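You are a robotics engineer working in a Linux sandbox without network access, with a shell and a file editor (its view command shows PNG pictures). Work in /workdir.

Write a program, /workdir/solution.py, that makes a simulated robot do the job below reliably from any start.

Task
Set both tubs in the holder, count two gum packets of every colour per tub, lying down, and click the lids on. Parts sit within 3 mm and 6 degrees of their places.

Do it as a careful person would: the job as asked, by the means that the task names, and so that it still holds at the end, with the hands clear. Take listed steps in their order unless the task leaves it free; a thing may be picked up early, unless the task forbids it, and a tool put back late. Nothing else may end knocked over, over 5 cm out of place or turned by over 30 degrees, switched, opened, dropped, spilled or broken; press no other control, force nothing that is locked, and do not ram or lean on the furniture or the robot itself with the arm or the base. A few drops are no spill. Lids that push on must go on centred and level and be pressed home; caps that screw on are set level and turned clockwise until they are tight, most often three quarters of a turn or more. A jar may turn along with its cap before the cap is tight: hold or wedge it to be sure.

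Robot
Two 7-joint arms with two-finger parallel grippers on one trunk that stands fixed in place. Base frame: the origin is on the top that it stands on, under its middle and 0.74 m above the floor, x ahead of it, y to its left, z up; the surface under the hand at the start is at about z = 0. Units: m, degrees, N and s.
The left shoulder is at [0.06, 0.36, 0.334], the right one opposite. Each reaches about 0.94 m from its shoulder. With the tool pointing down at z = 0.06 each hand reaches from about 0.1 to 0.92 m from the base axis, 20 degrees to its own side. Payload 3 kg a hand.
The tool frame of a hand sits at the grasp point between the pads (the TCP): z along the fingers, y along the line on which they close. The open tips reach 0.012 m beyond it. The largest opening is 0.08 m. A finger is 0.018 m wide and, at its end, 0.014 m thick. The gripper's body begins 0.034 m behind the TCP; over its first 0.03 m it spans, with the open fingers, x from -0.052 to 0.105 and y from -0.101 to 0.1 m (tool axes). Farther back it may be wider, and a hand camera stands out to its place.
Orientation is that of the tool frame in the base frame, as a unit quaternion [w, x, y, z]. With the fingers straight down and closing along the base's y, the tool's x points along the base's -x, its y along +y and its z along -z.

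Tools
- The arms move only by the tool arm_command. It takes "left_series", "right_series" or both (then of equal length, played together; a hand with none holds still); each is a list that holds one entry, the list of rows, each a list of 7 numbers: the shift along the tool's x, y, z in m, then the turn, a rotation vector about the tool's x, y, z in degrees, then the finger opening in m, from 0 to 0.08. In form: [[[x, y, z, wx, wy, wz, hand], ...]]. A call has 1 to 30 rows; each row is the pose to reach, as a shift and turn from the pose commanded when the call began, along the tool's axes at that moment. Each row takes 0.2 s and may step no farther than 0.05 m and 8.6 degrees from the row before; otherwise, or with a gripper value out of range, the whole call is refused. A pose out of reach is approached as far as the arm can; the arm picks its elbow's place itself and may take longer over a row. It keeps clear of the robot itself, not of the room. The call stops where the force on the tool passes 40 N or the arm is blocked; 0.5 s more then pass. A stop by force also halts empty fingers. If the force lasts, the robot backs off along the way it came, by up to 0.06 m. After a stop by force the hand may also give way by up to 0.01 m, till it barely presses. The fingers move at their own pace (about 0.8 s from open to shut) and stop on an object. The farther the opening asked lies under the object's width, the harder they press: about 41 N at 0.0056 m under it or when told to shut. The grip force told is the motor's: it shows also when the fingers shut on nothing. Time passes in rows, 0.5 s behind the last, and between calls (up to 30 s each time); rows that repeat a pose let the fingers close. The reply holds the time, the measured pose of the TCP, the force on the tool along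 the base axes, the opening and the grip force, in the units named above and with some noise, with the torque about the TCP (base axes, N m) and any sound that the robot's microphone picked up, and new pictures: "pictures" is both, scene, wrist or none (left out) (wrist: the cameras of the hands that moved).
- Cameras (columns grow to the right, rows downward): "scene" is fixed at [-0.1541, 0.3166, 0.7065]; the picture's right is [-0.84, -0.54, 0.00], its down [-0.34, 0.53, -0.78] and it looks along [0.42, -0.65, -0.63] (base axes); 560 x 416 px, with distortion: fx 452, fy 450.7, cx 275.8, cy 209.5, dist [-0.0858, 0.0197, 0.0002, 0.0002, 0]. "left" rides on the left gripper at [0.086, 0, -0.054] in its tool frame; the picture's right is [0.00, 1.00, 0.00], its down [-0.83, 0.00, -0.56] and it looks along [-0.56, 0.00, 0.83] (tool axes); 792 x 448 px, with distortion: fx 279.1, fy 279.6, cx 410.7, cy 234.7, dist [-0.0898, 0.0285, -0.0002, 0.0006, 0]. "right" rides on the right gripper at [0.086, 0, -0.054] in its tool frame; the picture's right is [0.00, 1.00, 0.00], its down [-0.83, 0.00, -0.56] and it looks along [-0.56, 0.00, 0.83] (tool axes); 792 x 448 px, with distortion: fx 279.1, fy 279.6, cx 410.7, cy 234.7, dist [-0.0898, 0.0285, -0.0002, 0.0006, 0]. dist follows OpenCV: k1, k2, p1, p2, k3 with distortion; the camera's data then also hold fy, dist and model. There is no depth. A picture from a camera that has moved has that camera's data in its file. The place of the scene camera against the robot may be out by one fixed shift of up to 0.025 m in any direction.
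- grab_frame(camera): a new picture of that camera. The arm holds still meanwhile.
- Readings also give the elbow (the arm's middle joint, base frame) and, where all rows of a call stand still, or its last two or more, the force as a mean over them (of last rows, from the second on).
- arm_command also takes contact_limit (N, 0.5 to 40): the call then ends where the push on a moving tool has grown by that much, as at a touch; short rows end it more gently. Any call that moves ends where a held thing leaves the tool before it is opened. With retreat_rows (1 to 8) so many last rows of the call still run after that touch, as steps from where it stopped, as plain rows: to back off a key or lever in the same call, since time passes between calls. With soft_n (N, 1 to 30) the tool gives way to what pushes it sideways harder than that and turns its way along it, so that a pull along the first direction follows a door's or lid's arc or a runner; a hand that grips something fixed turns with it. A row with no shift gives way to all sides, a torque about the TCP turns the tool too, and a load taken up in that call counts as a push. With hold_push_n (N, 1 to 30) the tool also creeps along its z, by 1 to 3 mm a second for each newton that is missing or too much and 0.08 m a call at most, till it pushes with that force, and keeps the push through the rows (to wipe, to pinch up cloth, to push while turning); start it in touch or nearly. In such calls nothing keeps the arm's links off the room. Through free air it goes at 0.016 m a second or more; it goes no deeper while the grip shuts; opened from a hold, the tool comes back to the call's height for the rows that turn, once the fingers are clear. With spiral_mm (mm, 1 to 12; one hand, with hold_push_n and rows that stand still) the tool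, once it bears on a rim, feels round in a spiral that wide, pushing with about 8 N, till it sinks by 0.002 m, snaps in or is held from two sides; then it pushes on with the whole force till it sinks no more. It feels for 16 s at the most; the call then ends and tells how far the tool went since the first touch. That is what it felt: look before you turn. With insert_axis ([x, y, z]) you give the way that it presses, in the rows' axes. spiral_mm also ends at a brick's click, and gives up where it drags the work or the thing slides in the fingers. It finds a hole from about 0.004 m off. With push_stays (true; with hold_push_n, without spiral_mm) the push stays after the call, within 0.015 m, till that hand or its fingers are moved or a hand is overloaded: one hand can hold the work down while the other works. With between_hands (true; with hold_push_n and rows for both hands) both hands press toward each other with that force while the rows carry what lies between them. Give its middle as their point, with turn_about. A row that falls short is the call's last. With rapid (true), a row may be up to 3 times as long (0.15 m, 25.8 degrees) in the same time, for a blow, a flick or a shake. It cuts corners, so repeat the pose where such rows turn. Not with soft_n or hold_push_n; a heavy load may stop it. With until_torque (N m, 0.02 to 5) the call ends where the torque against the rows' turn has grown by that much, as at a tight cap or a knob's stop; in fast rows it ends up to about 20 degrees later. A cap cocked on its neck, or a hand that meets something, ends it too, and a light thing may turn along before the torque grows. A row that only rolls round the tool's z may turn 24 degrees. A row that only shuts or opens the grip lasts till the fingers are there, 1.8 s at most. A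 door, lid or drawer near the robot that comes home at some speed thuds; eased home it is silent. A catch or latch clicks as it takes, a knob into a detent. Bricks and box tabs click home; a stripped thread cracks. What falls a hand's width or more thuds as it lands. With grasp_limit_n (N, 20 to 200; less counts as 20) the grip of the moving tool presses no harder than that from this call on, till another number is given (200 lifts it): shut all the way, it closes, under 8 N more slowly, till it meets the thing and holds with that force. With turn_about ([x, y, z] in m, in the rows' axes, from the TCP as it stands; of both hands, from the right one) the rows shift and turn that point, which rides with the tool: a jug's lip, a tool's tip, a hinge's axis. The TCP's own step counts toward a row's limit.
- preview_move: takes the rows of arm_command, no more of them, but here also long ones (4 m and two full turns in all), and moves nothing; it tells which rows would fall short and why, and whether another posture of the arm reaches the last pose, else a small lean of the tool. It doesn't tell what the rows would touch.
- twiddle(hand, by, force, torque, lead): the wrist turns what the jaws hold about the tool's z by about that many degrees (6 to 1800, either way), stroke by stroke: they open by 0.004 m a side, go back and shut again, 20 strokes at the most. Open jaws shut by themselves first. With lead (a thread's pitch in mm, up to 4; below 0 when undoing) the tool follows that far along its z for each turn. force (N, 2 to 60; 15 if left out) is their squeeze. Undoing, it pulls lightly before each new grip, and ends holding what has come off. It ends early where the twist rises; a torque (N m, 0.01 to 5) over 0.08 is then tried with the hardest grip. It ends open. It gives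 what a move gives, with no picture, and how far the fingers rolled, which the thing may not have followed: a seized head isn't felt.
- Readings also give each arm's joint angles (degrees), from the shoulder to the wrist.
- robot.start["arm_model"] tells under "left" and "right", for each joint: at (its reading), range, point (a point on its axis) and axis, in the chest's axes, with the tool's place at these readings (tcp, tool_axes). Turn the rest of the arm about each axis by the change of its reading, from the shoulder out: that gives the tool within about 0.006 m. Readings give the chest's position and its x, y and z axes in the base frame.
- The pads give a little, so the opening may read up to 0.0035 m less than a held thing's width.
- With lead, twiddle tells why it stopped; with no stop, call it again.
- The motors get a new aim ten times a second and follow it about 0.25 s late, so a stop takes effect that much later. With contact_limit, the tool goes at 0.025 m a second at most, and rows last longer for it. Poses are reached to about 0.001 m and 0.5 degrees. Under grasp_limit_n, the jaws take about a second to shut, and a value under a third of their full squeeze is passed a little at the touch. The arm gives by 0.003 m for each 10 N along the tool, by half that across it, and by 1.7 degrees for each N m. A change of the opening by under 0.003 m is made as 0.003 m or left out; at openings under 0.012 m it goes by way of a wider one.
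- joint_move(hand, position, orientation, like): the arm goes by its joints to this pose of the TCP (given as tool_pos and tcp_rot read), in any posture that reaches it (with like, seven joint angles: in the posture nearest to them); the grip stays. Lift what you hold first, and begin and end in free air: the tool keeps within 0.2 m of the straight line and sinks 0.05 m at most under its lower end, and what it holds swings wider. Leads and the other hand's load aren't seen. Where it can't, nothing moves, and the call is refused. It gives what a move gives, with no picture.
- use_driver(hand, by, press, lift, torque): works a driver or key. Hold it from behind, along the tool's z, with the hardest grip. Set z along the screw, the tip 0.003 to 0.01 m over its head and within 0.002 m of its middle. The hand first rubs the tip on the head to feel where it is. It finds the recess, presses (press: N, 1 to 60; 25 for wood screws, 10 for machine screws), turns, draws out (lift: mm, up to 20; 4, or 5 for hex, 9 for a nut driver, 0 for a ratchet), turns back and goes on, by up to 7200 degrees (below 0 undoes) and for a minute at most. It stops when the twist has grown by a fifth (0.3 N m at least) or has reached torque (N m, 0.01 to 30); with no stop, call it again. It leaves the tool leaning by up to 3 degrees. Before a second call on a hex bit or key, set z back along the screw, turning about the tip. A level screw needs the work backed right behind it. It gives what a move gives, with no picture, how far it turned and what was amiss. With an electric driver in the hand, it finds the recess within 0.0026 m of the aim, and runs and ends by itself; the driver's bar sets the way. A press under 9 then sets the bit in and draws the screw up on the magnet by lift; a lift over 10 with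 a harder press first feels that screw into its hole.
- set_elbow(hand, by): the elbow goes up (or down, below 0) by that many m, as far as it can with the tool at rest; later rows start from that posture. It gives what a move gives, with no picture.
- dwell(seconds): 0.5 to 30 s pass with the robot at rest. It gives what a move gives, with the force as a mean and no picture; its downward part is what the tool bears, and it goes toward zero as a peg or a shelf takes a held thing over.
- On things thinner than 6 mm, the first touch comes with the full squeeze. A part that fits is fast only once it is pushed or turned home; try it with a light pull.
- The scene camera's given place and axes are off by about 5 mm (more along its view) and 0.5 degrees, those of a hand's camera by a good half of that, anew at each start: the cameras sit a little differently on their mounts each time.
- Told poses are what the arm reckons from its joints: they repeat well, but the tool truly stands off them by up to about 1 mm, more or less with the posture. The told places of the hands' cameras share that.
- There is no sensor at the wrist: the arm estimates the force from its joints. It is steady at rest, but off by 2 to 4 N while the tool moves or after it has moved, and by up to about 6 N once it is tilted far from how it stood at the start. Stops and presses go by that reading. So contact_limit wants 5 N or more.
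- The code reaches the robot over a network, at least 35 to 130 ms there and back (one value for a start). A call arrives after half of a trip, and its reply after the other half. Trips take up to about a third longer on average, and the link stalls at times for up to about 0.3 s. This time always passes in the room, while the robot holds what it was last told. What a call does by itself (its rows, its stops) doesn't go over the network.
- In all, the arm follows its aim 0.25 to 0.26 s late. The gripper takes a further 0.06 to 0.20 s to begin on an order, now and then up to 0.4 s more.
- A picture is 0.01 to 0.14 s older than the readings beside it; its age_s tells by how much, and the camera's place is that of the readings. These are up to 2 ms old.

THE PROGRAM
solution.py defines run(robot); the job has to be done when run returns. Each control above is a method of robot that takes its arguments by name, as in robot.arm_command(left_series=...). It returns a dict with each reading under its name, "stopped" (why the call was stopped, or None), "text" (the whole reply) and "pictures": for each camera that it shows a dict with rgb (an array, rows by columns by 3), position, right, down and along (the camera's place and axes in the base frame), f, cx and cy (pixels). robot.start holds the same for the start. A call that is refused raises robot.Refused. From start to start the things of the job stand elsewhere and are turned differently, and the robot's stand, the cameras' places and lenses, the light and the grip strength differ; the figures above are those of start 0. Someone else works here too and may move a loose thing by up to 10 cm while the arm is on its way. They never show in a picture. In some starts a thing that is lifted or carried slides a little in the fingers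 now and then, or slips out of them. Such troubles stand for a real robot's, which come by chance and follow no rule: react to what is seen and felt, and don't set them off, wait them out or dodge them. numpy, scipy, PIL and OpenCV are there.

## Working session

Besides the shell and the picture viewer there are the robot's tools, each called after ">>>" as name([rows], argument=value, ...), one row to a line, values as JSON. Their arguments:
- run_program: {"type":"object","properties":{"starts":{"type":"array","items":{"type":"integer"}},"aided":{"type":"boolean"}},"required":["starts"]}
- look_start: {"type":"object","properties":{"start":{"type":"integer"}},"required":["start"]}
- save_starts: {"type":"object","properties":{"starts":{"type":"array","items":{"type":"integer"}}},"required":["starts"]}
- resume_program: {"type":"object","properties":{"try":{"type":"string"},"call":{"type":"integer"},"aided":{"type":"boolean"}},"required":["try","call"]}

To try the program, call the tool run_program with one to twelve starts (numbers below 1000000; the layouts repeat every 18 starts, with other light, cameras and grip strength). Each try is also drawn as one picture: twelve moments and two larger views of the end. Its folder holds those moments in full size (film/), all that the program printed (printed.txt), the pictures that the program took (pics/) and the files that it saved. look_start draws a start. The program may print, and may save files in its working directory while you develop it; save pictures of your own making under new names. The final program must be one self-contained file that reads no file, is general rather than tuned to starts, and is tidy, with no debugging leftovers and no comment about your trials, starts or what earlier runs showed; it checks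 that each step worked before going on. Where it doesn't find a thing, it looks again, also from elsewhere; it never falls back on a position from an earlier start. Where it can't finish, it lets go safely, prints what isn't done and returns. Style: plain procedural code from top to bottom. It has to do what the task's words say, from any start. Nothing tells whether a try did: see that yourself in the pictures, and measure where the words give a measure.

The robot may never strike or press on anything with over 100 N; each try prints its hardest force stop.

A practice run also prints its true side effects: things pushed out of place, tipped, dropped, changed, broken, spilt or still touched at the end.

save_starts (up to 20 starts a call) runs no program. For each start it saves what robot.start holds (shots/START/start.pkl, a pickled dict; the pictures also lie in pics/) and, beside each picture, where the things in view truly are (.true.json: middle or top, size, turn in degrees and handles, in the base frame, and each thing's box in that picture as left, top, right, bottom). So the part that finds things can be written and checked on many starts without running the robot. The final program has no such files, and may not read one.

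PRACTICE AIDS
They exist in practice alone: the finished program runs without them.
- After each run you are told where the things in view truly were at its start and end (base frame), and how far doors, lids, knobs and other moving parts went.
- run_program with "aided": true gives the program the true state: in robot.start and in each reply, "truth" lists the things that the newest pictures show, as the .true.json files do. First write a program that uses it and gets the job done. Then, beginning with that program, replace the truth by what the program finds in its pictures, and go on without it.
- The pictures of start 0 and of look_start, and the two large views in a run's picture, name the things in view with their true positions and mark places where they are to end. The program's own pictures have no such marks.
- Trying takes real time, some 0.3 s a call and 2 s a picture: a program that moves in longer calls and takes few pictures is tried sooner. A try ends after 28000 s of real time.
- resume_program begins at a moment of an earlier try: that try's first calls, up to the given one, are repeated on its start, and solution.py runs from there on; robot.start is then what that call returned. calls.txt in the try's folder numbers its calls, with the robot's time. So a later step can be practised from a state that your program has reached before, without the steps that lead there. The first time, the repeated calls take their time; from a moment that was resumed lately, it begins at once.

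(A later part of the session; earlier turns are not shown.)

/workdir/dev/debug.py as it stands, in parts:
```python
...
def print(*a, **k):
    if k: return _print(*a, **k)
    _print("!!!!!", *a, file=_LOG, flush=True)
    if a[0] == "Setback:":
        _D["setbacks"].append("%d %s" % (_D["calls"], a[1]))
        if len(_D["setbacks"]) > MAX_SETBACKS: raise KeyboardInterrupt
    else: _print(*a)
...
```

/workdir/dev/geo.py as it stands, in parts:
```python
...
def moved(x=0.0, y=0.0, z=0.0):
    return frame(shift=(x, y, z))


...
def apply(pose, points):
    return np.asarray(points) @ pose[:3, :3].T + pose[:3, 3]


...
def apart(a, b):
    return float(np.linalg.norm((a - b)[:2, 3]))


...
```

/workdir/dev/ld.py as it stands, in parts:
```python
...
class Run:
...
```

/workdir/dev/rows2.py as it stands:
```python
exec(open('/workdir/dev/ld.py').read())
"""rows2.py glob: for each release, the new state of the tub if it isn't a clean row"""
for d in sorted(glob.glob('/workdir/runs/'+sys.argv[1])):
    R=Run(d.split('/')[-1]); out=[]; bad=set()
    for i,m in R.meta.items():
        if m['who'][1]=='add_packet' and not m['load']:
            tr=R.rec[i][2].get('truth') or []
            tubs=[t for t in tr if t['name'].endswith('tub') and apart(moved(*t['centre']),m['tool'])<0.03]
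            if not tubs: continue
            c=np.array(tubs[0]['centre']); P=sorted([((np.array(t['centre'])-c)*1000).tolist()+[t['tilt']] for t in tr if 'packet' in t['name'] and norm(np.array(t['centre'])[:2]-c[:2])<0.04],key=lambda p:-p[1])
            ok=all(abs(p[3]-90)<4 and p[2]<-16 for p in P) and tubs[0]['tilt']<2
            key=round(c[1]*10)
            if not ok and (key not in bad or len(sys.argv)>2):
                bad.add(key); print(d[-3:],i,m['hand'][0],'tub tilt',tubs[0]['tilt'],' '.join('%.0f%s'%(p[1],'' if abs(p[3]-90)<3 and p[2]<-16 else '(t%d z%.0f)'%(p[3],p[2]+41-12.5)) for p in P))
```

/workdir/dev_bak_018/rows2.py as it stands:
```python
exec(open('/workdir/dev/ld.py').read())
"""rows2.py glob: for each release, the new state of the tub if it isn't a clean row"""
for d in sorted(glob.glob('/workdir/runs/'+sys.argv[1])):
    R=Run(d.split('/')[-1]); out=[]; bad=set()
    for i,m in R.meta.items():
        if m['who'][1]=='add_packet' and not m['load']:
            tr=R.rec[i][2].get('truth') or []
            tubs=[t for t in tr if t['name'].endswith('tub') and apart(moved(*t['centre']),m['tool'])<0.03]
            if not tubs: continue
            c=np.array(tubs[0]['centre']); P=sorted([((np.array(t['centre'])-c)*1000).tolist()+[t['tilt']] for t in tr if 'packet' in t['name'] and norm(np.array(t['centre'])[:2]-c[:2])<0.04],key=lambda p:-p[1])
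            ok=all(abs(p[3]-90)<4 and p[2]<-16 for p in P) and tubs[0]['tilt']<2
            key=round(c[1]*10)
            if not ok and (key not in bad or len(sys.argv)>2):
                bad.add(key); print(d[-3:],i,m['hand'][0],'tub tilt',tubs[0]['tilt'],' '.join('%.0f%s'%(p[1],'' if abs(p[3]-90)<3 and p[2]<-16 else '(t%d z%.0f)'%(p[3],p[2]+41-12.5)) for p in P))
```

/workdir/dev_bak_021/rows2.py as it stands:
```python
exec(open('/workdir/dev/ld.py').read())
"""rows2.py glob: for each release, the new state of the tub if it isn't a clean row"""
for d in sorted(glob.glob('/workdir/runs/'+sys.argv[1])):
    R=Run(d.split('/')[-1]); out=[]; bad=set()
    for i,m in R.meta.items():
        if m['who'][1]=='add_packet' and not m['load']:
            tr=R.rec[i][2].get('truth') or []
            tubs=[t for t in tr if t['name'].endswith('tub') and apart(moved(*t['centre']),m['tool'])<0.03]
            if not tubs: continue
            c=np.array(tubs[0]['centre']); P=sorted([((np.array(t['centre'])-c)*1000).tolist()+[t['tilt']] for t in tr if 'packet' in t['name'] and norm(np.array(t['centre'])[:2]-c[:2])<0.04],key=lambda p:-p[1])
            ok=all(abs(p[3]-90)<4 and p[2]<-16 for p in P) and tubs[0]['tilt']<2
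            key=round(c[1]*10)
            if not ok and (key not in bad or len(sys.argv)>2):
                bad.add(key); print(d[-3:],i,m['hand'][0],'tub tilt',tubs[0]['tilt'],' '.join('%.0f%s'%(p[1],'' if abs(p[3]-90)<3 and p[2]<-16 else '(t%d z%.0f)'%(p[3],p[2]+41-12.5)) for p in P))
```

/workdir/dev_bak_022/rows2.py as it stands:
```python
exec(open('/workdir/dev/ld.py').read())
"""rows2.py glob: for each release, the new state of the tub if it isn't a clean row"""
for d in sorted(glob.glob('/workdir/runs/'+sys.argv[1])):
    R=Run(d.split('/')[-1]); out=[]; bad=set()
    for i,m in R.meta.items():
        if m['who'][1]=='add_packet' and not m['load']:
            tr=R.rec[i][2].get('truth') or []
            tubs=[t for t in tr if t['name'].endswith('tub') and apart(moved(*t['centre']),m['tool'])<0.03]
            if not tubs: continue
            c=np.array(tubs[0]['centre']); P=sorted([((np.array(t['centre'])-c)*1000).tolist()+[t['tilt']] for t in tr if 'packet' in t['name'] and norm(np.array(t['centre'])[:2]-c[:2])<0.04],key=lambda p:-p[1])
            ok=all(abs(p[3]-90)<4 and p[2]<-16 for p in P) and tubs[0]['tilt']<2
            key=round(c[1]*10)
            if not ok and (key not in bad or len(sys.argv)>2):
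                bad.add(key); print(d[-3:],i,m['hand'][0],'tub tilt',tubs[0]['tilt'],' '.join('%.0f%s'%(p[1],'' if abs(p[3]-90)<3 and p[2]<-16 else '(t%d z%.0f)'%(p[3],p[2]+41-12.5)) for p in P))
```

```bash
cd /workdir; cat > dev/t38.py <<'E'
exec(open('/workdir/dev/ld.py').read())
def T_of(r,h):
    w,*v=r[h+'_tcp_rot']; T=moved(*r[h+'_tool_pos']); T[:3,:3]=Rotation.from_quat([*v,w]).as_matrix(); return T
for d in sorted(sum((glob.glob('/workdir/runs/%s*'%p) for p in sys.argv[1:]),[])):
    try: R=Run(d.split('/')[-1])
    except Exception as e: continue
    for i,m in R.meta.items():
        if m['who'][1]=='add_packet' and not m['load']:
            tubs=[t for t in m['things'] if t['kind']=='tub' and t['pose'] is not None and apart(t['pose'],m['tool'])<0.03]
            if not tubs or len(tubs[0]['packets'])!=1: continue
            tr=R.rec[i][2].get('truth') or []; I=inv(tubs[0]['pose'])
            P=[(apply(I,t['centre'])*1000,t['tilt']) for t in tr if 'packet' in t['name']]; P=[p for p in P if abs(p[0][0])<40 and abs(p[0][1])<30]
            if not P: continue
            h=m['hand']; T=I@T_of(R.rec[i-2][2],h); tip=apply(T,(0,0,0.016))*1000
            print(d[-12:],i,h[0],'rel x%.1f z%.1f lean %.1f pitch %.1f'%(tip[0],T[2,3]*1000+8,np.degrees(np.arcsin(T[0,2])),np.degrees(np.arcsin(T[1,2]))),'ydir %+d'%round(T[0,1]),'-> x%.1f t%s'%(P[0][0][0],P[0][1]), 'TOPPLED' if P[0][1]<60 else '')
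E
OMP_NUM_THREADS=1 python3 dev/t38.py 016 017 018 019 020 021 022 023 > v/first.txt; wc -l v/first.txt; grep -c TOPP v/first.txt; grep TOPP v/first.txt; grep -v TOPP v/first.txt | tail -40
```

```text
84 v/first.txt
6
016_start136 303 l rel x3.6 z53.4 lean -0.1 pitch -0.0 ydir -1 -> x17.4 t0 TOPPLED
020_start167 414 l rel x7.6 z50.8 lean 2.1 pitch 8.0 ydir +1 -> x23.3 t0 TOPPLED
023_start203 104 l rel x5.1 z49.4 lean 1.7 pitch -0.2 ydir -1 -> x25.8 t0 TOPPLED
023_start210 104 l rel x3.3 z49.2 lean 1.8 pitch 0.0 ydir -1 -> x15.1 t0 TOPPLED
023_start210 357 l rel x3.7 z49.4 lean 1.9 pitch 0.4 ydir -1 -> x16.1 t0 TOPPLED
023_start215 286 l rel x4.3 z49.3 lean 1.8 pitch -0.2 ydir -1 -> x19.5 t0 TOPPLED
018_start152 286 r rel x4.7 z47.2 lean 1.7 pitch 13.8 ydir -1 -> x6.7 t90 
018_start157 120 r rel x2.9 z47.4 lean 1.8 pitch 14.3 ydir -1 -> x3.0 t90 
018_start157 301 r rel x3.1 z47.3 lean 2.0 pitch 14.1 ydir +1 -> x3.0 t90 
018_start159 115 l rel x6.8 z45.1 lean 1.8 pitch -0.1 ydir -1 -> x10.2 t90 
018_start159 295 l rel x6.1 z46.4 lean 1.7 pitch 8.1 ydir +1 -> x8.2 t90 
018_start160 113 l rel x6.3 z45.1 lean 1.8 pitch -0.0 ydir -1 -> x7.8 t90 
018_start160 293 l rel x6.3 z46.1 lean 2.0 pitch 8.1 ydir -1 -> x5.8 t90 
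020_start163 152 l rel x7.4 z49.3 lean 2.1 pitch -0.0 ydir -1 -> x8.6 t90 
020_start163 416 l rel x7.4 z49.2 lean 1.8 pitch -0.0 ydir -1 -> x10.6 t90 
020_start164 227 l rel x5.1 z49.4 lean 1.9 pitch 0.2 ydir -1 -> x6.1 t90 
020_start164 456 l rel x5.5 z49.3 lean 1.9 pitch -0.0 ydir +1 -> x7.1 t90 
020_start165 193 r rel x5.5 z48.6 lean 1.9 pitch 0.3 ydir -1 -> x17.7 t180 
020_start165 526 r rel x5.2 z49.8 lean 1.9 pitch -0.0 ydir -1 -> x7.7 t90 
020_start167 111 l rel x7.1 z49.5 lean 1.7 pitch 0.1 ydir -1 -> x8.3 t90 
020_start171 105 r rel x5.0 z49.3 lean 1.9 pitch -0.1 ydir -1 -> x5.8 t90 
020_start171 458 l rel x4.3 z49.0 lean 1.8 pitch -0.1 ydir -1 -> x3.8 t90 
020_start172 106 l rel x4.1 z50.9 lean 1.7 pitch 7.9 ydir -1 -> x4.1 t90 
020_start172 336 l rel x3.2 z49.2 lean 1.9 pitch -0.3 ydir -1 -> x4.1 t90 
020_start176 106 l rel x5.2 z49.2 lean 1.9 pitch -0.1 ydir -1 -> x6.5 t90 
020_start176 426 r rel x4.6 z51.7 lean 1.9 pitch 14.1 ydir -1 -> x6.5 t90 
023_start198 184 r rel x6.3 z51.6 lean 1.9 pitch 14.1 ydir +1 -> x12.5 t90 
023_start198 350 r rel x6.4 z51.9 lean 1.9 pitch 14.0 ydir +1 -> x6.5 t90 
023_start200 122 l rel x7.0 z49.6 lean 1.8 pitch 0.0 ydir -1 -> x6.9 t90 
023_start200 295 l rel x7.4 z49.3 lean 1.9 pitch -0.2 ydir -1 -> x7.9 t90 
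023_start203 348 l rel x5.2 z50.7 lean 1.8 pitch 8.3 ydir -1 -> x6.8 t90 
023_start204 119 r rel x4.7 z52.2 lean 1.8 pitch 14.1 ydir +1 -> x5.0 t90 
023_start204 297 r rel x4.6 z51.6 lean 1.9 pitch 13.8 ydir -1 -> x6.0 t90 
023_start205 110 r rel x5.3 z51.4 lean 1.8 pitch 13.9 ydir +1 -> x5.6 t90 
023_start205 281 r rel x4.2 z51.7 lean 1.9 pitch 14.0 ydir +1 -> x5.6 t90 
023_start206 111 r rel x4.4 z51.8 lean 1.8 pitch 14.1 ydir -1 -> x6.6 t90 
023_start206 283 r rel x4.8 z51.9 lean 1.9 pitch 14.0 ydir +1 -> x7.6 t90 
023_start207 134 r rel x4.9 z49.2 lean 1.8 pitch -0.0 ydir -1 -> x7.7 t90 
023_start207 311 l rel x6.6 z49.0 lean 1.8 pitch -0.2 ydir +1 -> x7.7 t90 
023_start211 131 r rel x3.4 z52.1 lean 1.9 pitch 14.1 ydir +1 -> x11.9 t90 
023_start211 311 r rel x3.2 z51.8 lean 2.2 pitch 14.0 ydir +1 -> x2.9 t90 
023_start213 116 l rel x3.3 z49.4 lean 1.7 pitch -0.1 ydir -1 -> x3.7 t90 
023_start213 289 l rel x4.4 z51.3 lean 1.7 pitch 8.0 ydir +1 -> x6.7 t90 
023_start214 114 l rel x7.4 z49.3 lean 1.9 pitch -0.2 ydir +1 -> x9.4 t90 
023_start214 287 l rel x6.9 z50.7 lean 1.8 pitch 8.0 ydir -1 -> x7.4 t90 
023_start215 114 l rel x4.0 z49.3 lean 1.7 pitch 0.1 ydir +1 -> x4.5 t90 
```

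```bash
cd /workdir; head -45 v/first.txt; diff dev_bak_018/job.py dev/job.py | grep -n -A12 -B3 -i "aside" | head -90; grep -n "PACKET_LIFT =\|STROKES =\|SWING =" dev_bak_0*/geo.py
```

```text
016_start132 116 r rel x6.6 z54.7 lean 0.1 pitch 14.1 ydir +1 -> x-4.2 t180 
016_start132 389 r rel x6.7 z54.7 lean -0.0 pitch 14.3 ydir +1 -> x5.8 t90 
016_start133 154 r rel x5.9 z55.1 lean 0.1 pitch 14.0 ydir +1 -> x6.0 t90 
016_start133 378 r rel x6.7 z54.8 lean -0.1 pitch 14.0 ydir +1 -> x7.0 t90 
016_start134 111 r rel x5.0 z55.7 lean -0.3 pitch 14.0 ydir -1 -> x6.6 t90 
016_start134 280 r rel x5.7 z55.0 lean -0.2 pitch 13.9 ydir +1 -> x6.6 t90 
016_start135 114 r rel x3.7 z53.5 lean -0.2 pitch -0.2 ydir +1 -> x4.9 t90 
016_start135 292 l rel x3.3 z53.2 lean 0.2 pitch -0.1 ydir +1 -> x2.9 t90 
016_start136 118 l rel x2.7 z53.4 lean 0.0 pitch 0.0 ydir -1 -> x2.4 t90 
016_start136 303 l rel x3.6 z53.4 lean -0.1 pitch -0.0 ydir -1 -> x17.4 t0 TOPPLED
016_start137 117 l rel x12.5 z53.0 lean 0.0 pitch 0.0 ydir -1 -> x14.3 t90 
016_start137 323 l rel x12.6 z53.5 lean 0.0 pitch 0.0 ydir -1 -> x15.3 t90 
016_start138 117 l rel x6.1 z53.6 lean -0.1 pitch 0.1 ydir -1 -> x5.9 t90 
016_start138 311 l rel x6.3 z54.4 lean -0.3 pitch 8.1 ydir -1 -> x5.9 t90 
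016_start139 119 l rel x6.0 z53.0 lean -0.2 pitch -0.0 ydir -1 -> x8.7 t90 
016_start139 382 r rel x5.6 z55.1 lean 0.1 pitch 14.1 ydir +1 -> x5.7 t90 
016_start140 106 l rel x7.4 z53.0 lean 0.1 pitch -0.1 ydir -1 -> x9.4 t90 
016_start140 297 r rel x5.5 z53.5 lean -0.1 pitch 0.2 ydir -1 -> x4.4 t90 
016_start141 114 l rel x8.1 z53.5 lean 0.1 pitch -0.2 ydir -1 -> x8.2 t90 
016_start141 290 l rel x8.3 z54.6 lean -0.1 pitch 7.9 ydir +1 -> x7.2 t90 
016_start143 123 l rel x7.4 z53.0 lean -0.0 pitch -0.2 ydir -1 -> x8.8 t90 
016_start143 298 l rel x7.3 z53.4 lean 0.0 pitch 0.0 ydir -1 -> x8.8 t90 
018_start144 132 r rel x5.0 z48.0 lean 1.8 pitch 14.0 ydir +1 -> x8.2 t90 
018_start144 308 r rel x4.7 z47.6 lean 2.1 pitch 14.2 ydir +1 -> x5.2 t90 
018_start145 127 r rel x5.2 z44.9 lean 1.7 pitch -0.2 ydir +1 -> x5.6 t90 
018_start145 349 l rel x6.6 z44.9 lean 1.7 pitch 0.1 ydir -1 -> x8.6 t90 
018_start146 109 l rel x4.9 z45.0 lean 1.9 pitch -0.1 ydir -1 -> x6.0 t90 
018_start146 283 l rel x4.7 z44.6 lean 1.9 pitch 0.1 ydir -1 -> x5.0 t90 
018_start147 143 r rel x4.4 z45.2 lean 1.8 pitch 0.1 ydir -1 -> x7.7 t90 
018_start147 316 r rel x5.4 z45.1 lean 1.9 pitch 0.2 ydir -1 -> x5.7 t90 
018_start148 125 l rel x7.6 z44.9 lean 1.8 pitch 0.2 ydir -1 -> x7.3 t90 
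018_start148 298 l rel x7.9 z45.5 lean 1.7 pitch 0.1 ydir -1 -> x8.3 t90 
018_start149 145 l rel x6.2 z44.9 lean 1.9 pitch -0.0 ydir -1 -> x6.5 t90 
018_start149 315 l rel x5.7 z46.5 lean 1.8 pitch 8.3 ydir -1 -> x8.5 t90 
018_start150 120 r rel x4.8 z48.1 lean 1.7 pitch 13.9 ydir +1 -> x4.7 t90 
018_start150 429 r rel x4.7 z47.9 lean 1.6 pitch 14.1 ydir -1 -> x5.7 t90 
018_start151 151 r rel x5.3 z47.6 lean 1.9 pitch 14.2 ydir +1 -> x5.7 t90 
018_start151 399 r rel x5.2 z47.5 lean 1.8 pitch 14.0 ydir -1 -> x6.6 t90 
018_start152 115 r rel x5.3 z47.6 lean 1.6 pitch 14.1 ydir +1 -> x5.6 t90 
018_start152 286 r rel x4.7 z47.2 lean 1.7 pitch 13.8 ydir -1 -> x6.7 t90 
018_start157 120 r rel x2.9 z47.4 lean 1.8 pitch 14.3 ydir -1 -> x3.0 t90 
018_start157 301 r rel x3.1 z47.3 lean 2.0 pitch 14.1 ydir +1 -> x3.0 t90 
018_start159 115 l rel x6.8 z45.1 lean 1.8 pitch -0.1 ydir -1 -> x10.2 t90 
018_start159 295 l rel x6.1 z46.4 lean 1.7 pitch 8.1 ydir +1 -> x8.2 t90 
018_start160 113 l rel x6.3 z45.1 lean 1.8 pitch -0.0 ydir -1 -> x7.8 t90 
285-486d542
286-<     tool = bring_over(hand, goal) @ inv(arm["load"]["hold"])
287-490,492c546
288:<     past_rim = feel_down(hand, aside(entry, 0, 64) @ tool, aside(entry, 0, 42) @ tool, [aside(0, mm) for mm in (0, 2.5, -2.5, 5, -5)])
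289-<     if past_rim is None:
290-<         raise Setback("the packet does not go into the tub")
291----
292:>     past_rim = pass_rim(hand, aside(entry, 0, 64) @ tool, aside(entry, 0, 42) @ tool, [aside(0, mm) for mm in (0, 2.5, -2.5, 5, -5)])
293-495c549
294:<     entries = [aside(mm) for mm in entry + np.array([0, 1.5, -1.5, 3, -3, 5, -5, 8, -8, 11, -11]) if abs(mm) < 9]
295----
296:>     entries = [aside(mm) for mm in entry + np.array([0, 1.5, -1.5, 3, -3, 5, -5, 8, -8]) if abs(mm) < 9]
297-500c554
298:<         glide(hand, aside(side) @ tool, aside(side, 0, -2.5) @ tool, step=0.003, rest=1, contact_limit=12)
299----
300:>         glide(hand, aside(side) @ tool, aside(side, 0, 2) @ tool, step=0.003, rest=1, contact_limit=12)
301-502c556,574
302-<     let_go(hand, 0.012)
303----
304-> 
305-> 
306-> def lay_on_top(hand, tub, tool):
307->     """Lowers a packet that is held flat onto those that are in the tub."""
308->     shifts = [moved(*tub["pose"][:3, 1] * mm / 1000) for mm in (0, 3, -3, 6, -6, 9, -9)]
309->     past_rim = pass_rim(hand, moved(z=0.064) @ tool, moved(z=0.042) @ tool, shifts)
310->     glide(hand, past_rim @ moved(z=0.025) @ tool, step=0.003, rest=1, contact_limit=8)
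311-> 
312-> 
dev_bak_014/geo.py:113:PACKET_LIFT = 0.013
dev_bak_014/geo.py:116:STROKES = ((6.8,), (-4, 6.8), (-4, 6.8), (-4, 6.8, -6.8), (4, -6.8), (4, -6.8), (4, -6.8, 6), (-4,))
dev_bak_016/geo.py:113:PACKET_LIFT = 0.013
dev_bak_016/geo.py:116:STROKES = ((6.3, 6.8), (-4.4, 6.8), (-4.4, 6.8), (-4.4, 6.8, -6.8), (4.4, -6.8), (4.4, -6.8), (4.4, -6.8, 6), (-4.4,))
dev_bak_018/geo.py:116:PACKET_LIFT = 0.013
dev_bak_018/geo.py:119:STROKES = ((5.5,), (-5.5, 8.3), (-5.5, 8.3), (-5.5, 8.3, -8.3), (5.5, -8.3), (5.5, -8.3), (5.5, -8.3, 5.3), (-5.5,))
dev_bak_018/geo.py:120:SWING = 0.35
dev_bak_021/geo.py:127:PACKET_LIFT = 0.013
dev_bak_021/geo.py:130:STROKES = ((5.5,), (-5.5, 8.3), (-5.5, 8.3), (-5.5, 8.3, -8.3), (5.5, -8.3), (5.5, -8.3), (5.5, -8.3, 5.3), (-5.5,))
dev_bak_021/geo.py:131:SWING = 0.35
dev_bak_022/geo.py:131:PACKET_LIFT = 0.013
dev_bak_022/geo.py:134:STROKES = ((5.5,), (-5.5, 8.3), (-5.5, 8.3), (-5.5, 8.3, -8.3), (5.5, -8.3), (5.5, -8.3), (5.5, -8.3, 5.3), (-5.5,))
dev_bak_022/geo.py:135:SWING = 0.35
```

```bash
cd /workdir; python3 dev/rows2.py 'runs/018*' | cut -c1-200; python3 dev/rows2.py '018*' | cut -c1-200; echo; python3 dev/rows2.py '020*' | cut -c1-200; echo; python3 dev/rows2.py '023*' | cut -c1-200; grep '^018' v/first.txt | while read r n rest; do dev/lg $r $((n-3)) $((n-1)) 120 | grep -v "in tub" | awk '{for(i=1;i<=NF;i++) if($i=="F") printf "%s%s%s ", $(i+1),$(i+2),$(i+3)}'; echo; done
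```

```text
145 242 r tub tilt 10 33(t100 z16) 18(t157 z12) 3(t19 z8) -13(t100 z8) -20(t80 z6)
148 467 l tub tilt 0 32 24 16 0(t180 z4) -6(t90 z18) -16 -24 -32
150 207 l tub tilt 10 35(t100 z16) 24(t100 z14) 3(t170 z4) -18(t66 z8)
150 537 l tub tilt 10 34(t80 z16) 25(t80 z14) 1(t170 z4) -29(t80 z4)
151 218 l tub tilt 11 35(t101 z17) 27(t101 z14) 18(t101 z14)

163 363 r tub tilt 0 32 24 16 2(t42 z20) -6(t138 z16) -11(t138 z9)
163 685 l tub tilt 0 31 23 9(t0 z24) -5 -15 -24 -32
164 700 l tub tilt 0 31 23 15 11(t0 z24) 1(t180 z32) -6 -17
165 193 r tub tilt 0 17(t180 z4)
165 728 r tub tilt 0 31 23 15 5 -1(t180 z24) -16 -24 -32
167 205 r tub tilt 0 18 6(t87 z17) -12(t180 z4)
167 414 l tub tilt 0 22(t0 z4)
171 220 r tub tilt 0 2(t90 z26) -9(t0 z12) -13(t0 z4)
172 430 r tub tilt 0 20(t0 z4) -14(t180 z4)
176 211 l tub tilt 0 17 6 -20(t180 z4)

203 104 l tub tilt 0 24(t0 z4)
210 104 l tub tilt 0 15(t0 z4)
210 357 l tub tilt 0 16(t0 z4)
215 286 l tub tilt 0 20(t0 z4)
[-1.4,0.7,-1.3] [-1.4,0.7,-1.2] [-2.2,3.0,0.1] 
[-0.4,1.3,-0.6] [-0.5,1.3,-0.5] [-0.8,1.4,-2.4] 
[1.0,-1.5,-0.9] [1.1,-1.5,-0.7] [0.7,-1.3,-0.7] 
[-0.1,1.8,1.9] [-0.1,1.8,1.9] [-0.7,0.6,1.2] 
[-1.4,-0.4,1.3] [-1.2,-0.4,1.4] [0.2,-2.1,-2.6] 
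[-0.7,0.7,0.5] [-0.7,0.7,0.6] [0.0,-0.7,-2.9] 
[-0.8,0.1,-0.3] [-0.8,0.1,-0.4] [-1.1,-0.6,-1.5] 
[-0.2,0.5,0.6] [-0.2,0.5,0.6] [0.0,1.1,-2.1] 
[-1.3,-1.5,2.3] [-1.5,-1.7,2.4] [-0.9,-1.6,0.0] 
[-0.4,-2.0,0.5] [-0.2,-2.0,0.5] [0.0,-2.5,1.9] 
[-0.2,1.0,-0.7] [-0.1,1.0,-0.5] [-0.5,2.4,1.6] 
[1.9,1.5,0.2] [2.1,1.4,0.2] [1.3,-0.1,-1.2] 
[0.1,0.9,0.2] [0.1,1.0,0.2] [0.2,1.2,-0.2] 
[-0.2,1.3,1.1] [-0.2,1.3,1.1] [0.0,0.9,0.2] 
[-0.9,0.3,0.2] [-0.8,0.3,0.3] [0.4,0.5,-1.0] 
[-0.9,0.8,-0.1] [-0.9,1.0,0.0] [-0.9,0.2,-0.4] 
[1.6,1.3,0.9] [1.8,1.2,0.9] [0.1,-0.8,-0.9] 
[1.8,-1.5,0.0] [1.6,-1.4,0.3] [1.4,1.0,-0.6] 
[-1.4,-1.1,1.4] [-1.5,-1.1,1.5] [-1.4,-0.4,1.1] 
[-2.1,-0.8,1.6] [-2.0,-0.9,1.7] [-0.2,0.0,0.4] 
[-0.7,1.5,-0.9] [-0.7,1.7,-0.8] [1.0,-1.5,-1.9] 
[-0.2,0.8,0.8] [-0.3,0.8,0.9] [0.9,0.4,-2.6] 
[-0.6,2.0,0.6] [-0.6,2.0,0.6] [0.7,2.3,-0.5] 
[0.5,-0.4,0.3] [0.5,-0.4,0.3] [0.9,0.0,-0.7] 
```

```bash
cd /workdir; dev/lg 018_start150 176 207 150 | grep -v "refit\|come_down\|hop\|take"; echo; dev/lg 018_start151 196 218 150 | grep -v "refit\|come_down\|hop\|take"
```

```text
176 t340 snap<add_packet l [0.3206, -0.3817, 0.125] F [0.2, 0.5, 0.1] op 0.0071 [65, 61, 10, 54, -9, 66, 74]   
     hold err[1.6 -4.7 86.0 mm 1.0 deg tilt 90]
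     entry -5.5 -> -6.0
177 t341 feel_down<add_packet l [0.3194, -0.3872, 0.1119] F [0.8, 1.5, 0.2] op 0.0071 [65, 61, 10, 56, -9, 62, 74]   
178 t343 feel_down<add_packet l [0.3196, -0.3872, 0.0895] F [1.4, 1.0, 0.2] op 0.0071 [65, 64, 10, 55, -9, 60, 74]   
179 t345 add_packet<keep_trying l [0.3194, -0.3876, 0.0675] F [0.1, 0.9, 0.7] op 0.007 [66, 66, 9, 54, -9, 59, 74]   
180 t346 feel_down<add_packet l [0.3195, -0.3876, 0.0676] F [0.1, 0.9, 0.7] op 0.007 [66, 66, 9, 54, -9, 59, 74]   
181 t347 feel_down<add_packet l [0.3194, -0.3877, 0.0475] F [0.5, 1.6, 0.5] op 0.007 [66, 68, 9, 52, -9, 58, 74]   
182 t348 add_packet<keep_trying l [0.3197, -0.3763, 0.0478] F [1.5, -0.3, 1.0] op 0.007 [67, 70, 8, 49, -10, 64, 74]   
183 t350 add_packet<keep_trying l [0.3199, -0.3898, 0.0476] F [0.3, 0.8, 0.0] op 0.007 [66, 68, 9, 53, -9, 57, 74]   
184 t351 add_packet<keep_trying l [0.3194, -0.3873, 0.0455] F [0.4, 0.0, 0.7] op 0.007 [66, 69, 9, 52, -9, 58, 74]   
185 t352 let_go<add_packet l [0.3194, -0.3874, 0.0454] F [0.6, -0.6, 2.6] op 0.0119 [66, 69, 9, 52, -9, 58, 74]   
186 t354 add_packet<keep_trying l [0.3199, -0.3826, 0.1253] F [0.4, 0.3, -0.1] op 0.012 [66, 61, 9, 54, -9, 65, 74]   
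187 t355 snap<add_packet l [0.3198, -0.3828, 0.1245] F [-0.1, 0.5, -0.2] op 0.028 [66, 61, 9, 55, -9, 65, 74]   
     in tub [(16, 2, 15, 0, 90), (24, -2, 15, 0, 90), (32, -1, 15, 0, 90)]
     in tub []
===== add_packet
197 t377 snap<add_packet l [0.3204, -0.3811, 0.1246] F [-1.1, 2.1, -0.1] op 0.0073 [65, 60, 11, 55, -10, 65, 75]   
     hold err[0.4 -0.1 -0.4 mm 0.3 deg tilt 91]
     entry 5.5 -> 5.5
198 t378 feel_down<add_packet l [0.3197, -0.3784, 0.1118] F [-0.8, 0.5, 0.9] op 0.0073 [66, 63, 10, 52, -11, 68, 74]   
199 t380 feel_down<add_packet l [0.3197, -0.3781, 0.0898] F [-0.8, 1.2, 1.1] op 0.0073 [66, 65, 10, 52, -11, 66, 74]   
200 t382 add_packet<keep_trying l [0.3199, -0.3781, 0.0683] F [0.2, 1.0, 1.0] op 0.0073 [66, 67, 10, 51, -11, 65, 74]   
201 t383 feel_down<add_packet l [0.3197, -0.3791, 0.0681] F [0.7, 1.3, 0.3] op 0.0073 [66, 67, 10, 50, -11, 65, 74]   
202 t384 feel_down<add_packet l [0.3197, -0.3786, 0.0477] F [-0.2, 1.2, 2.3] op 0.0073 [66, 70, 10, 49, -11, 64, 74]   
203 t386 add_packet<keep_trying l [0.3195, -0.3899, 0.0482] F [-1.1, 2.3, -0.5] op 0.0073 [65, 68, 10, 53, -11, 57, 74]   
204 t387 add_packet<keep_trying l [0.3191, -0.3878, 0.0453] F [-0.2, 0.4, 1.6] op 0.0073 [66, 69, 10, 51, -11, 59, 74]   
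205 t388 let_go<add_packet l [0.3191, -0.3879, 0.0455] F [-0.2, 0.1, 2.1] op 0.0109 [66, 69, 10, 51, -11, 59, 74]   
206 t390 add_packet<keep_trying l [0.3192, -0.3832, 0.1251] F [-0.8, 1.0, -0.9] op 0.0124 [65, 61, 10, 54, -10, 66, 74]   
207 t391 snap<add_packet l [0.3193, -0.3833, 0.1251] F [-0.2, 0.8, 0.1] op 0.0283 [65, 61, 10, 54, -10, 66, 74]   
     in tub [(-16, 3, 18, 0, 66), (5, 2, 14, 0, 170), (26, -2, 24, 0, 100), (37, -1, 26, 0, 100)]
     in tub []
===== add_packet

196 t414 add_packet<keep_trying l [0.3215, -0.3778, 0.125] F [3.7, 1.3, -1.4] op 0.0122 [64, 60, 11, 56, -10, 65, 75]   
197 t415 snap<add_packet l [0.3216, -0.378, 0.1254] F [3.7, 1.4, -1.6] op 0.0281 [64, 60, 11, 56, -10, 65, 75]   
     in tub [(7, 0, 15, 1, 90), (21, -2, 15, 1, 90), (29, 0, 15, 1, 90)]
     in tub []
===== add_packet
207 t433 snap<add_packet l [0.32, -0.3785, 0.125] F [2.0, 4.4, 2.5] op 0.0069 [64, 59, 11, 57, -11, 64, 75]   
     hold err[0.1 -6.6 86.0 mm -0.8 deg tilt 90]
     entry -5.5 -> -5.5
208 t434 feel_down<add_packet l [0.321, -0.3826, 0.1115] F [1.9, 2.5, -1.3] op 0.0069 [64, 60, 12, 58, -11, 61, 75]   
209 t436 feel_down<add_packet l [0.3208, -0.3828, 0.0896] F [3.5, 2.5, 1.2] op 0.0069 [64, 63, 11, 57, -11, 60, 75]   
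210 t437 add_packet<keep_trying l [0.3208, -0.3826, 0.0672] F [0.1, 3.2, 2.1] op 0.0069 [64, 65, 11, 56, -11, 58, 75]   
211 t438 feel_down<add_packet l [0.3214, -0.3817, 0.0675] F [-0.1, 2.7, 2.0] op 0.0069 [64, 65, 11, 56, -11, 58, 75]   
212 t440 feel_down<add_packet l [0.3211, -0.3825, 0.047] F [0.7, 2.6, 0.9] op 0.0069 [65, 67, 11, 55, -11, 57, 75]   
213 t441 add_packet<keep_trying l [0.3207, -0.3704, 0.0478] F [1.7, 0.9, -1.5] op 0.0069 [65, 68, 10, 52, -11, 64, 75]   
214 t443 add_packet<keep_trying l [0.321, -0.3847, 0.0471] F [1.6, 1.8, -0.9] op 0.0069 [64, 67, 11, 55, -11, 56, 74]   
215 t444 add_packet<keep_trying l [0.321, -0.3825, 0.045] F [1.9, 0.7, 0.4] op 0.0069 [65, 68, 11, 54, -11, 57, 75]   
216 t445 let_go<add_packet l [0.3209, -0.3834, 0.0458] F [2.1, -0.8, 1.0] op 0.0109 [65, 68, 11, 54, -11, 57, 75]   
217 t447 add_packet<keep_trying l [0.3205, -0.3782, 0.1249] F [2.9, 2.5, 0.6] op 0.0119 [64, 60, 11, 57, -10, 65, 75]   
218 t448 snap<add_packet l [0.3206, -0.3784, 0.1252] F [3.0, 2.4, 0.7] op 0.0281 [64, 60, 11, 56, -10, 65, 75]   
     in tub [(25, -1, 24, 0, 101), (34, -2, 25, 0, 101)]
     in tub []
===== add_packet
```

```bash
cd /workdir; dev/lg 023_start205 216 228 260; echo; dev/lg 023_start214 508 560 230
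```

```text
216 t408 add_packet<keep_trying l [0.3209, -0.3795, 0.1251] F [0.1, -0.3, 1.0] op 0.0124 [65, 60, 10, 56, -10, 64, 75]   
217 t409 snap<add_packet l [0.3211, -0.3795, 0.1253] F [0.2, -0.7, 1.1] op 0.0284 [65, 60, 10, 56, -10, 64, 75]   
     in tub [(-18, -3, 15, 1, 90), (-7, -1, 15, 1, 90), (13, -2, 15, 1, 90), (21, 0, 15, 1, 90), (29, -1, 15, 1, 90)]
     in tub []
===== add_packet
== come_down ('orange', '(0.2652 -0.2599 0.0085 y23.8)', ('left', (0.028, 0, 0, 6, 0.0, 0.0), 0), (4.8), 'None')
218 t412 hop<travel joint l [0.2654, -0.2592, 0.1401] F [0.7, -0.3, 2.1] op 0.0284 [60, 30, 12, 109, -11, 36, 103] like-off 1  
219 t413 snap<come_down l [0.2655, -0.2594, 0.14] F [0.7, -0.2, 2.1] op 0.0284 [60, 30, 12, 109, -11, 36, 103]   
     refit rack True [0.71] (0.2710 -0.1832 0.0000 y113.9) moved 2.9  0.0s
     refit orange True [0.7] (0.2633 -0.2623 0.0085 y24.0) moved 0.3 err[-0.7 -3.3 0.0 mm 0.0 deg tilt 90] 0.0s
220 t414 come_down<take l [0.2631, -0.263, 0.0692] F [0.3, -0.7, 1.9] op 0.0284 [62, 38, 10, 107, -13, 30, 105]   
221 t415 snap<come_down l [0.2632, -0.2625, 0.0689] F [0.1, -0.4, 1.7] op 0.0284 [62, 38, 10, 107, -13, 30, 105]   
     refit orange True [0.71] (0.2632 -0.2621 0.0085 y23.9) moved 0.3 err[-0.8 -3.1 0.0 mm -0.1 deg tilt 90] 0.0s
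222 t417 take<fetch l [0.2628, -0.2624, 0.0353] F [-0.9, 1.1, 3.1] op 0.0284 [63, 42, 9, 106, -14, 27, 105]   
223 t418 shut<take l [0.2625, -0.2619, 0.0355] F [-0.7, 1.4, 2.5] op 0.007 [63, 42, 9, 106, -14, 27, 105]  STOP r1 the force on the tool passed its limit at 40 N (the readings are from after the  {'stops so far': '1, the hardest at 40 N'}
224 t419 take<fetch l [0.2634, -0.2621, 0.0475] F [0.3, 0.1, 2.1] op 0.007 [63, 41, 9, 106, -14, 28, 105]   {'stops so far': '1, the hardest at 40 N'}
225 t421 rise<take l [0.2633, -0.2624, 0.1406] F [-0.6, -1.5, -0.5] op 0.007 [61, 30, 12, 108, -11, 37, 103]   {'stops so far': '1, the hardest at 40 N'}
226 t423 hop<travel joint l [0.3205, -0.3764, 0.125] F [1.5, 0.0, 1.6] op 0.0073 [64, 59, 12, 58, -12, 64, 75] like-off 1  {'stops so far': '1, the hardest at 40 N'}
227 t424 snap<join_row l [0.3209, -0.3763, 0.1252] F [1.5, 0.0, 1.1] op 0.0073 [64, 59, 12, 58, -12, 64, 75]   {'stops so far': '1, the hardest at 40 N'}
     hold err[-2.1 -0.4 1.2 mm -0.1 deg tilt 88]
     entry 5.5 -> 3.5
228 t425 feel_down<pass_rim l [0.3208, -0.3763, 0.1114] F [1.6, -0.6, 1.4] op 0.0073 [64, 62, 12, 54, -12, 66, 75]   {'stops so far': '1, the hardest at 40 N'}

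508 t919 press_home<press_lid r [0.221, -0.0274, 0.095] F [0.0, -2.9, 15.8] op 0.0 [46, 2, 17, 162, -3, 16, -24]   
509 t920 press_home<press_lid r [0.2217, -0.027, 0.0948] F [-1.8, -3.4, 19.1] op 0.0 [46, 2, 17, 162, -3, 16, -24]   
510 t922 rise<close_tub r [0.2205, -0.0287, 0.1492] F [-0.2, 0.7, -1.7] op 0.0 [48, -10, 18, 162, 6, 27, -30]   
511 t923 snap<close_tub r [0.2205, -0.0288, 0.1493] F [-0.3, -0.7, -0.9] op 0.0798 [48, -10, 18, 162, 7, 27, -31]   
     lids [('tub', [0.219, -0.029, 0.041], -90.0, 0)]
===== close_tub
== come_down ('lid', '(0.2903 0.2065 0.0000 y168.8)', ('right', (0.08, 180, -10, 0, 0, 0.0), 0), (4.3), 'None')
512 t927 hop<travel joint r [0.2901, 0.2069, 0.14] F [0.5, -0.7, -1.4] op 0.0798 [40, 30, 28, 112, -6, 44, -100] like-off 0  
513 t928 snap<come_down r [0.2901, 0.2067, 0.1401] F [0.5, -0.8, -1.4] op 0.0798 [40, 30, 28, 112, -6, 44, -100]   
     refit lid True [0.69, 0.7, 0.69] (0.2903 0.2054 0.0000 y168.9) moved 1.0  0.1s
514 t929 come_down<take r [0.2897, 0.2054, 0.0539] F [-0.5, 0.0, -1.2] op 0.0798 [42, 39, 25, 111, -10, 36, -99]   
515 t930 snap<come_down r [0.2898, 0.2052, 0.0542] F [-0.4, -0.1, -1.5] op 0.0798 [42, 39, 25, 111, -10, 36, -99]   
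     refit lid True [0.67] (0.2899 0.2051 0.0000 y168.8) moved 0.6  0.0s
516 t933 take<fetch r [0.2909, 0.2052, 0.0197] F [0.4, 0.5, -1.0] op 0.0798 [43, 44, 23, 109, -11, 33, -98]   
517 t934 shut<take r [0.2903, 0.2053, 0.0196] F [-0.5, -0.2, 0.8] op 0.0571 [43, 44, 23, 109, -11, 33, -98]   
518 t936 take<fetch r [0.2905, 0.2053, 0.0315] F [-1.0, 0.7, -0.3] op 0.0571 [42, 42, 24, 110, -11, 34, -98]   
519 t937 rise<take r [0.2906, 0.2049, 0.1397] F [-0.5, -0.4, -1.2] op 0.0571 [38, 30, 30, 112, -6, 44, -100]   
520 t940 hop<travel joint r [0.2203, -0.1321, 0.1347] F [0.1, -1.1, 0.1] op 0.0571 [72, -19, -18, 172, -20, 37, -198] like-off 1  
521 t942 snap<measure_hold r [0.2205, -0.132, 0.1347] F [0.1, -1.2, 0.0] op 0.0571 [72, -19, -18, 172, -20, 37, -198]   
     hold 
     lid hold [ 6.4379 -0.      0.     -0.     -2.4937  0.    ] [0.79] 
522 t943 put_lid<close_tub r [0.221, -0.1384, 0.1052] F [-0.3, -0.7, -0.2] op 0.0571 [71, -11, -18, 171, -21, 31, -197]   
523 t945 put_lid<close_tub r [0.2211, -0.1381, 0.0923] F [0.9, -0.9, 1.5] op 0.0571 [72, -8, -18, 171, -21, 28, -196]  STOP r9 touch 
524 t961 feel_round<put_lid r [0.2172, -0.1382, 0.0913] F [1.6, 0.3, 2.1] op 0.0572 [71, -7, -16, 171, -22, 29, -194]  STOP r3 it sank and bears again, or is held from two sides; the commanded pose is now t {'the right tool went s
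525 t962 put_lid<close_tub r [0.217, -0.1385, 0.1049] F [-0.1, -0.5, -0.3] op 0.0572 [71, -11, -16, 171, -22, 33, -195]   
526 t963 put_lid<close_tub r [0.2206, -0.135, 0.1047] F [-1.0, 0.2, 0.2] op 0.0572 [71, -11, -17, 171, -20, 31, -197]   
527 t966 put_lid<close_tub r [0.2207, -0.135, 0.0915] F [0.1, -0.2, 0.9] op 0.0572 [71, -7, -17, 170, -20, 28, -197]  STOP r10 touch 
528 t983 feel_round<put_lid r [0.2179, -0.1336, 0.0905] F [1.3, -3.5, 6.1] op 0.0572 [70, -6, -16, 170, -20, 29, -196]   {'the right tool went since the first touc': '[-0.0026, 0.0009, -0.0005]'}
529 t984 put_lid<close_tub r [0.2179, -0.1342, 0.1032] F [0.8, 0.4, -1.5] op 0.0572 [70, -10, -15, 170, -19, 32, -196]   
530 t985 put_lid<close_tub r [0.221, -0.141, 0.1032] F [1.4, -0.3, -0.6] op 0.0572 [69, -11, -16, 171, -20, 31, -198]   
531 t987 put_lid<close_tub r [0.221, -0.1412, 0.0914] F [0.4, -1.2, 2.4] op 0.0572 [69, -8, -16, 171, -20, 28, -198]  STOP r9 touch 
532 t1004 feel_round<put_lid r [0.2226, -0.1395, 0.0912] F [-0.1, 0.1, 4.6] op 0.0572 [69, -7, -16, 170, -18, 29, -200]  STOP r3 it sank and bears again, or is held from two sides; the commanded pose is now t {'the right tool went
533 t1005 put_lid<close_tub r [0.2226, -0.1401, 0.1041] F [-0.6, -1.2, -0.5] op 0.0572 [69, -11, -16, 171, -18, 32, -200]   
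!!!!! Setback: the lid does not go on
534 t1006 rise<keep_trying r [0.2222, -0.1401, 0.1492] F [0.5, -1.1, -0.8] op 0.0572 [69, -22, -15, 170, -17, 44, -201]   
===== set_down right
535 t1009 hop<travel joint r [0.3505, -0.1, 0.1405] F [0.2, -0.3, -0.6] op 0.0572 [12, -2, 29, 153, 13, 37, -150] like-off 2  
536 t1010 set_down<unload r [0.3499, -0.0997, 0.0596] F [-0.3, -1.2, -0.6] op 0.0572 [13, 14, 25, 152, 1, 23, -142]   
537 t1014 lower<set_down r [0.3501, -0.1, 0.0204] F [-0.1, -1.3, 2.2] op 0.0572 [17, 22, 20, 151, -6, 17, -139]  STOP r15 touch 
538 t1015 let_go<set_down r [0.3501, -0.1, 0.0203] F [0.4, -1.2, 0.0] op 0.0783 [17, 22, 20, 151, -6, 17, -139]   
539 t1017 rise<set_down r [0.3497, -0.0995, 0.1395] F [-0.3, -0.4, -0.8] op 0.0783 [9, -2, 32, 153, 13, 37, -150]   
===== find_again
540 t1018 hop<travel joint r [0.3697, -0.1003, 0.1998] F [-0.4, -0.4, -1.1] op 0.0783 [36, -12, 4, 154, 1, 38, -140] like-off 1  
541 t1019 snap<views_from r [0.3698, -0.1003, 0.1997] F [-0.3, -0.5, -1.1] op 0.0783 [36, -12, 4, 154, 1, 38, -140]   
542 t1024 hop<travel joint r [0.3297, -0.0996, 0.1999] F [0.6, 0.0, -0.3] op 0.0783 [31, -17, 14, 159, 7, 38, 39] like-off 0  
543 t1025 snap<views_from r [0.3297, -0.0996, 0.1998] F [0.0, -0.6, -0.6] op 0.0783 [31, -17, 14, 159, 7, 38, 39]   
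544 t1028 hop<travel joint r [0.3505, -0.1204, 0.1997] F [-0.5, -1.4, -0.2] op 0.0783 [32, -17, 9, 159, 4, 38, -54] like-off 2  
545 t1029 snap<views_from r [0.3505, -0.1204, 0.1998] F [-0.5, -1.2, -0.2] op 0.0783 [32, -17, 9, 159, 4, 38, -54]   
546 t1033 hop<travel joint r [0.3639, -0.0856, 0.1997] F [-1.2, -1.0, 0.1] op 0.0783 [30, -11, 12, 153, 4, 38, -186] like-off 1  
547 t1034 snap<views_from r [0.364, -0.0857, 0.1998] F [-1.3, -0.9, 0.2] op 0.0783 [30, -11, 12, 153, 4, 38, -186]   
548 t1037 hop<travel joint r [0.3642, -0.1142, 0.1999] F [-0.5, -0.7, 0.1] op 0.0783 [28, -14, 12, 156, 5, 38, -100] like-off 2  
549 t1038 snap<views_from r [0.3642, -0.1142, 0.1999] F [-0.6, -0.8, 0.1] op 0.0783 [28, -14, 12, 156, 5, 38, -100]   
== made out ('lid', '(0.3495 -0.1007 0.0000 y0.3)', 'up', array([0., 0., 1.]), 0.94, '') 19s
===== close_tub
== come_down ('lid', '(0.3495 -0.1007 0.0000 y0.3)', ('left', (0.08, 0, 0, 0, 0, 0.0), 0), (1.4), 'None')
550 t1060 hop<travel joint r [0.4699, -0.5638, 0.2427] F [-0.2, 0.2, 0.2] op 0.0783 [-45, -9, 18, 142, 6, 46, -53] like-off 4  
551 t1063 hop<travel joint r [0.0467, -0.8787, 0.291] F [-0.3, -0.4, 0.1] op 0.0783 [-112, -3, 19, 128, 8, 53, -5] like-off 12  
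552 t1065 hop<travel joint r [-0.0223, -0.8781, 0.241] F [0.8, -0.9, 0.1] op 0.0783 [-144, 4, 44, 130, 4, 47, -10] like-off 6  
553 t1068 hop<travel joint l [0.4255, 0.6934, 0.2815] F [0.7, 0.6, 0.8] op 0.0282 [-68, -6, 26, 132, 2, 54, -37] like-off 3  
554 t1071 hop<travel joint l [0.5037, 0.2404, 0.3329] F [0.9, 0.0, 0.2] op 0.0282 [15, -15, 0, 135, 0, 60, -65] like-off 0  
555 t1073 hop<travel joint l [0.3493, -0.1009, 0.1394] F [-0.2, 1.4, 0.3] op 0.0282 [46, 17, 12, 128, -6, 35, -118] like-off 2  
556 t1075 snap<come_down l [0.3493, -0.1006, 0.1403] F [0.0, 0.6, 1.0] op 0.08 [46, 17, 12, 129, -6, 35, -118]   
     refit lid True [0.78] (0.3504 -0.0989 0.0000 y179.8) moved 2.0  0.0s
557 t1076 come_down<take l [0.3511, -0.0992, 0.0543] F [0.4, 1.4, 1.6] op 0.08 [47, 28, 10, 128, -10, 25, -115]   
558 t1077 snap<come_down l [0.3509, -0.0989, 0.0543] F [0.2, 1.8, 0.9] op 0.08 [47, 28, 10, 128, -10, 25, -115]   
     refit lid True [0.61] (0.3516 -0.0986 0.0000 y0.1) moved 1.2  0.0s
559 t1079 take<fetch l [0.3514, -0.0988, 0.0194] F [1.0, -0.1, 1.7] op 0.08 [48, 33, 8, 126, -12, 22, -113]   
560 t1081 shut<take l [0.3515, -0.0987, 0.0194] F [1.0, -0.1, 1.8] op 0.0572 [48, 33, 8, 126, -12, 22, -113]   
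```

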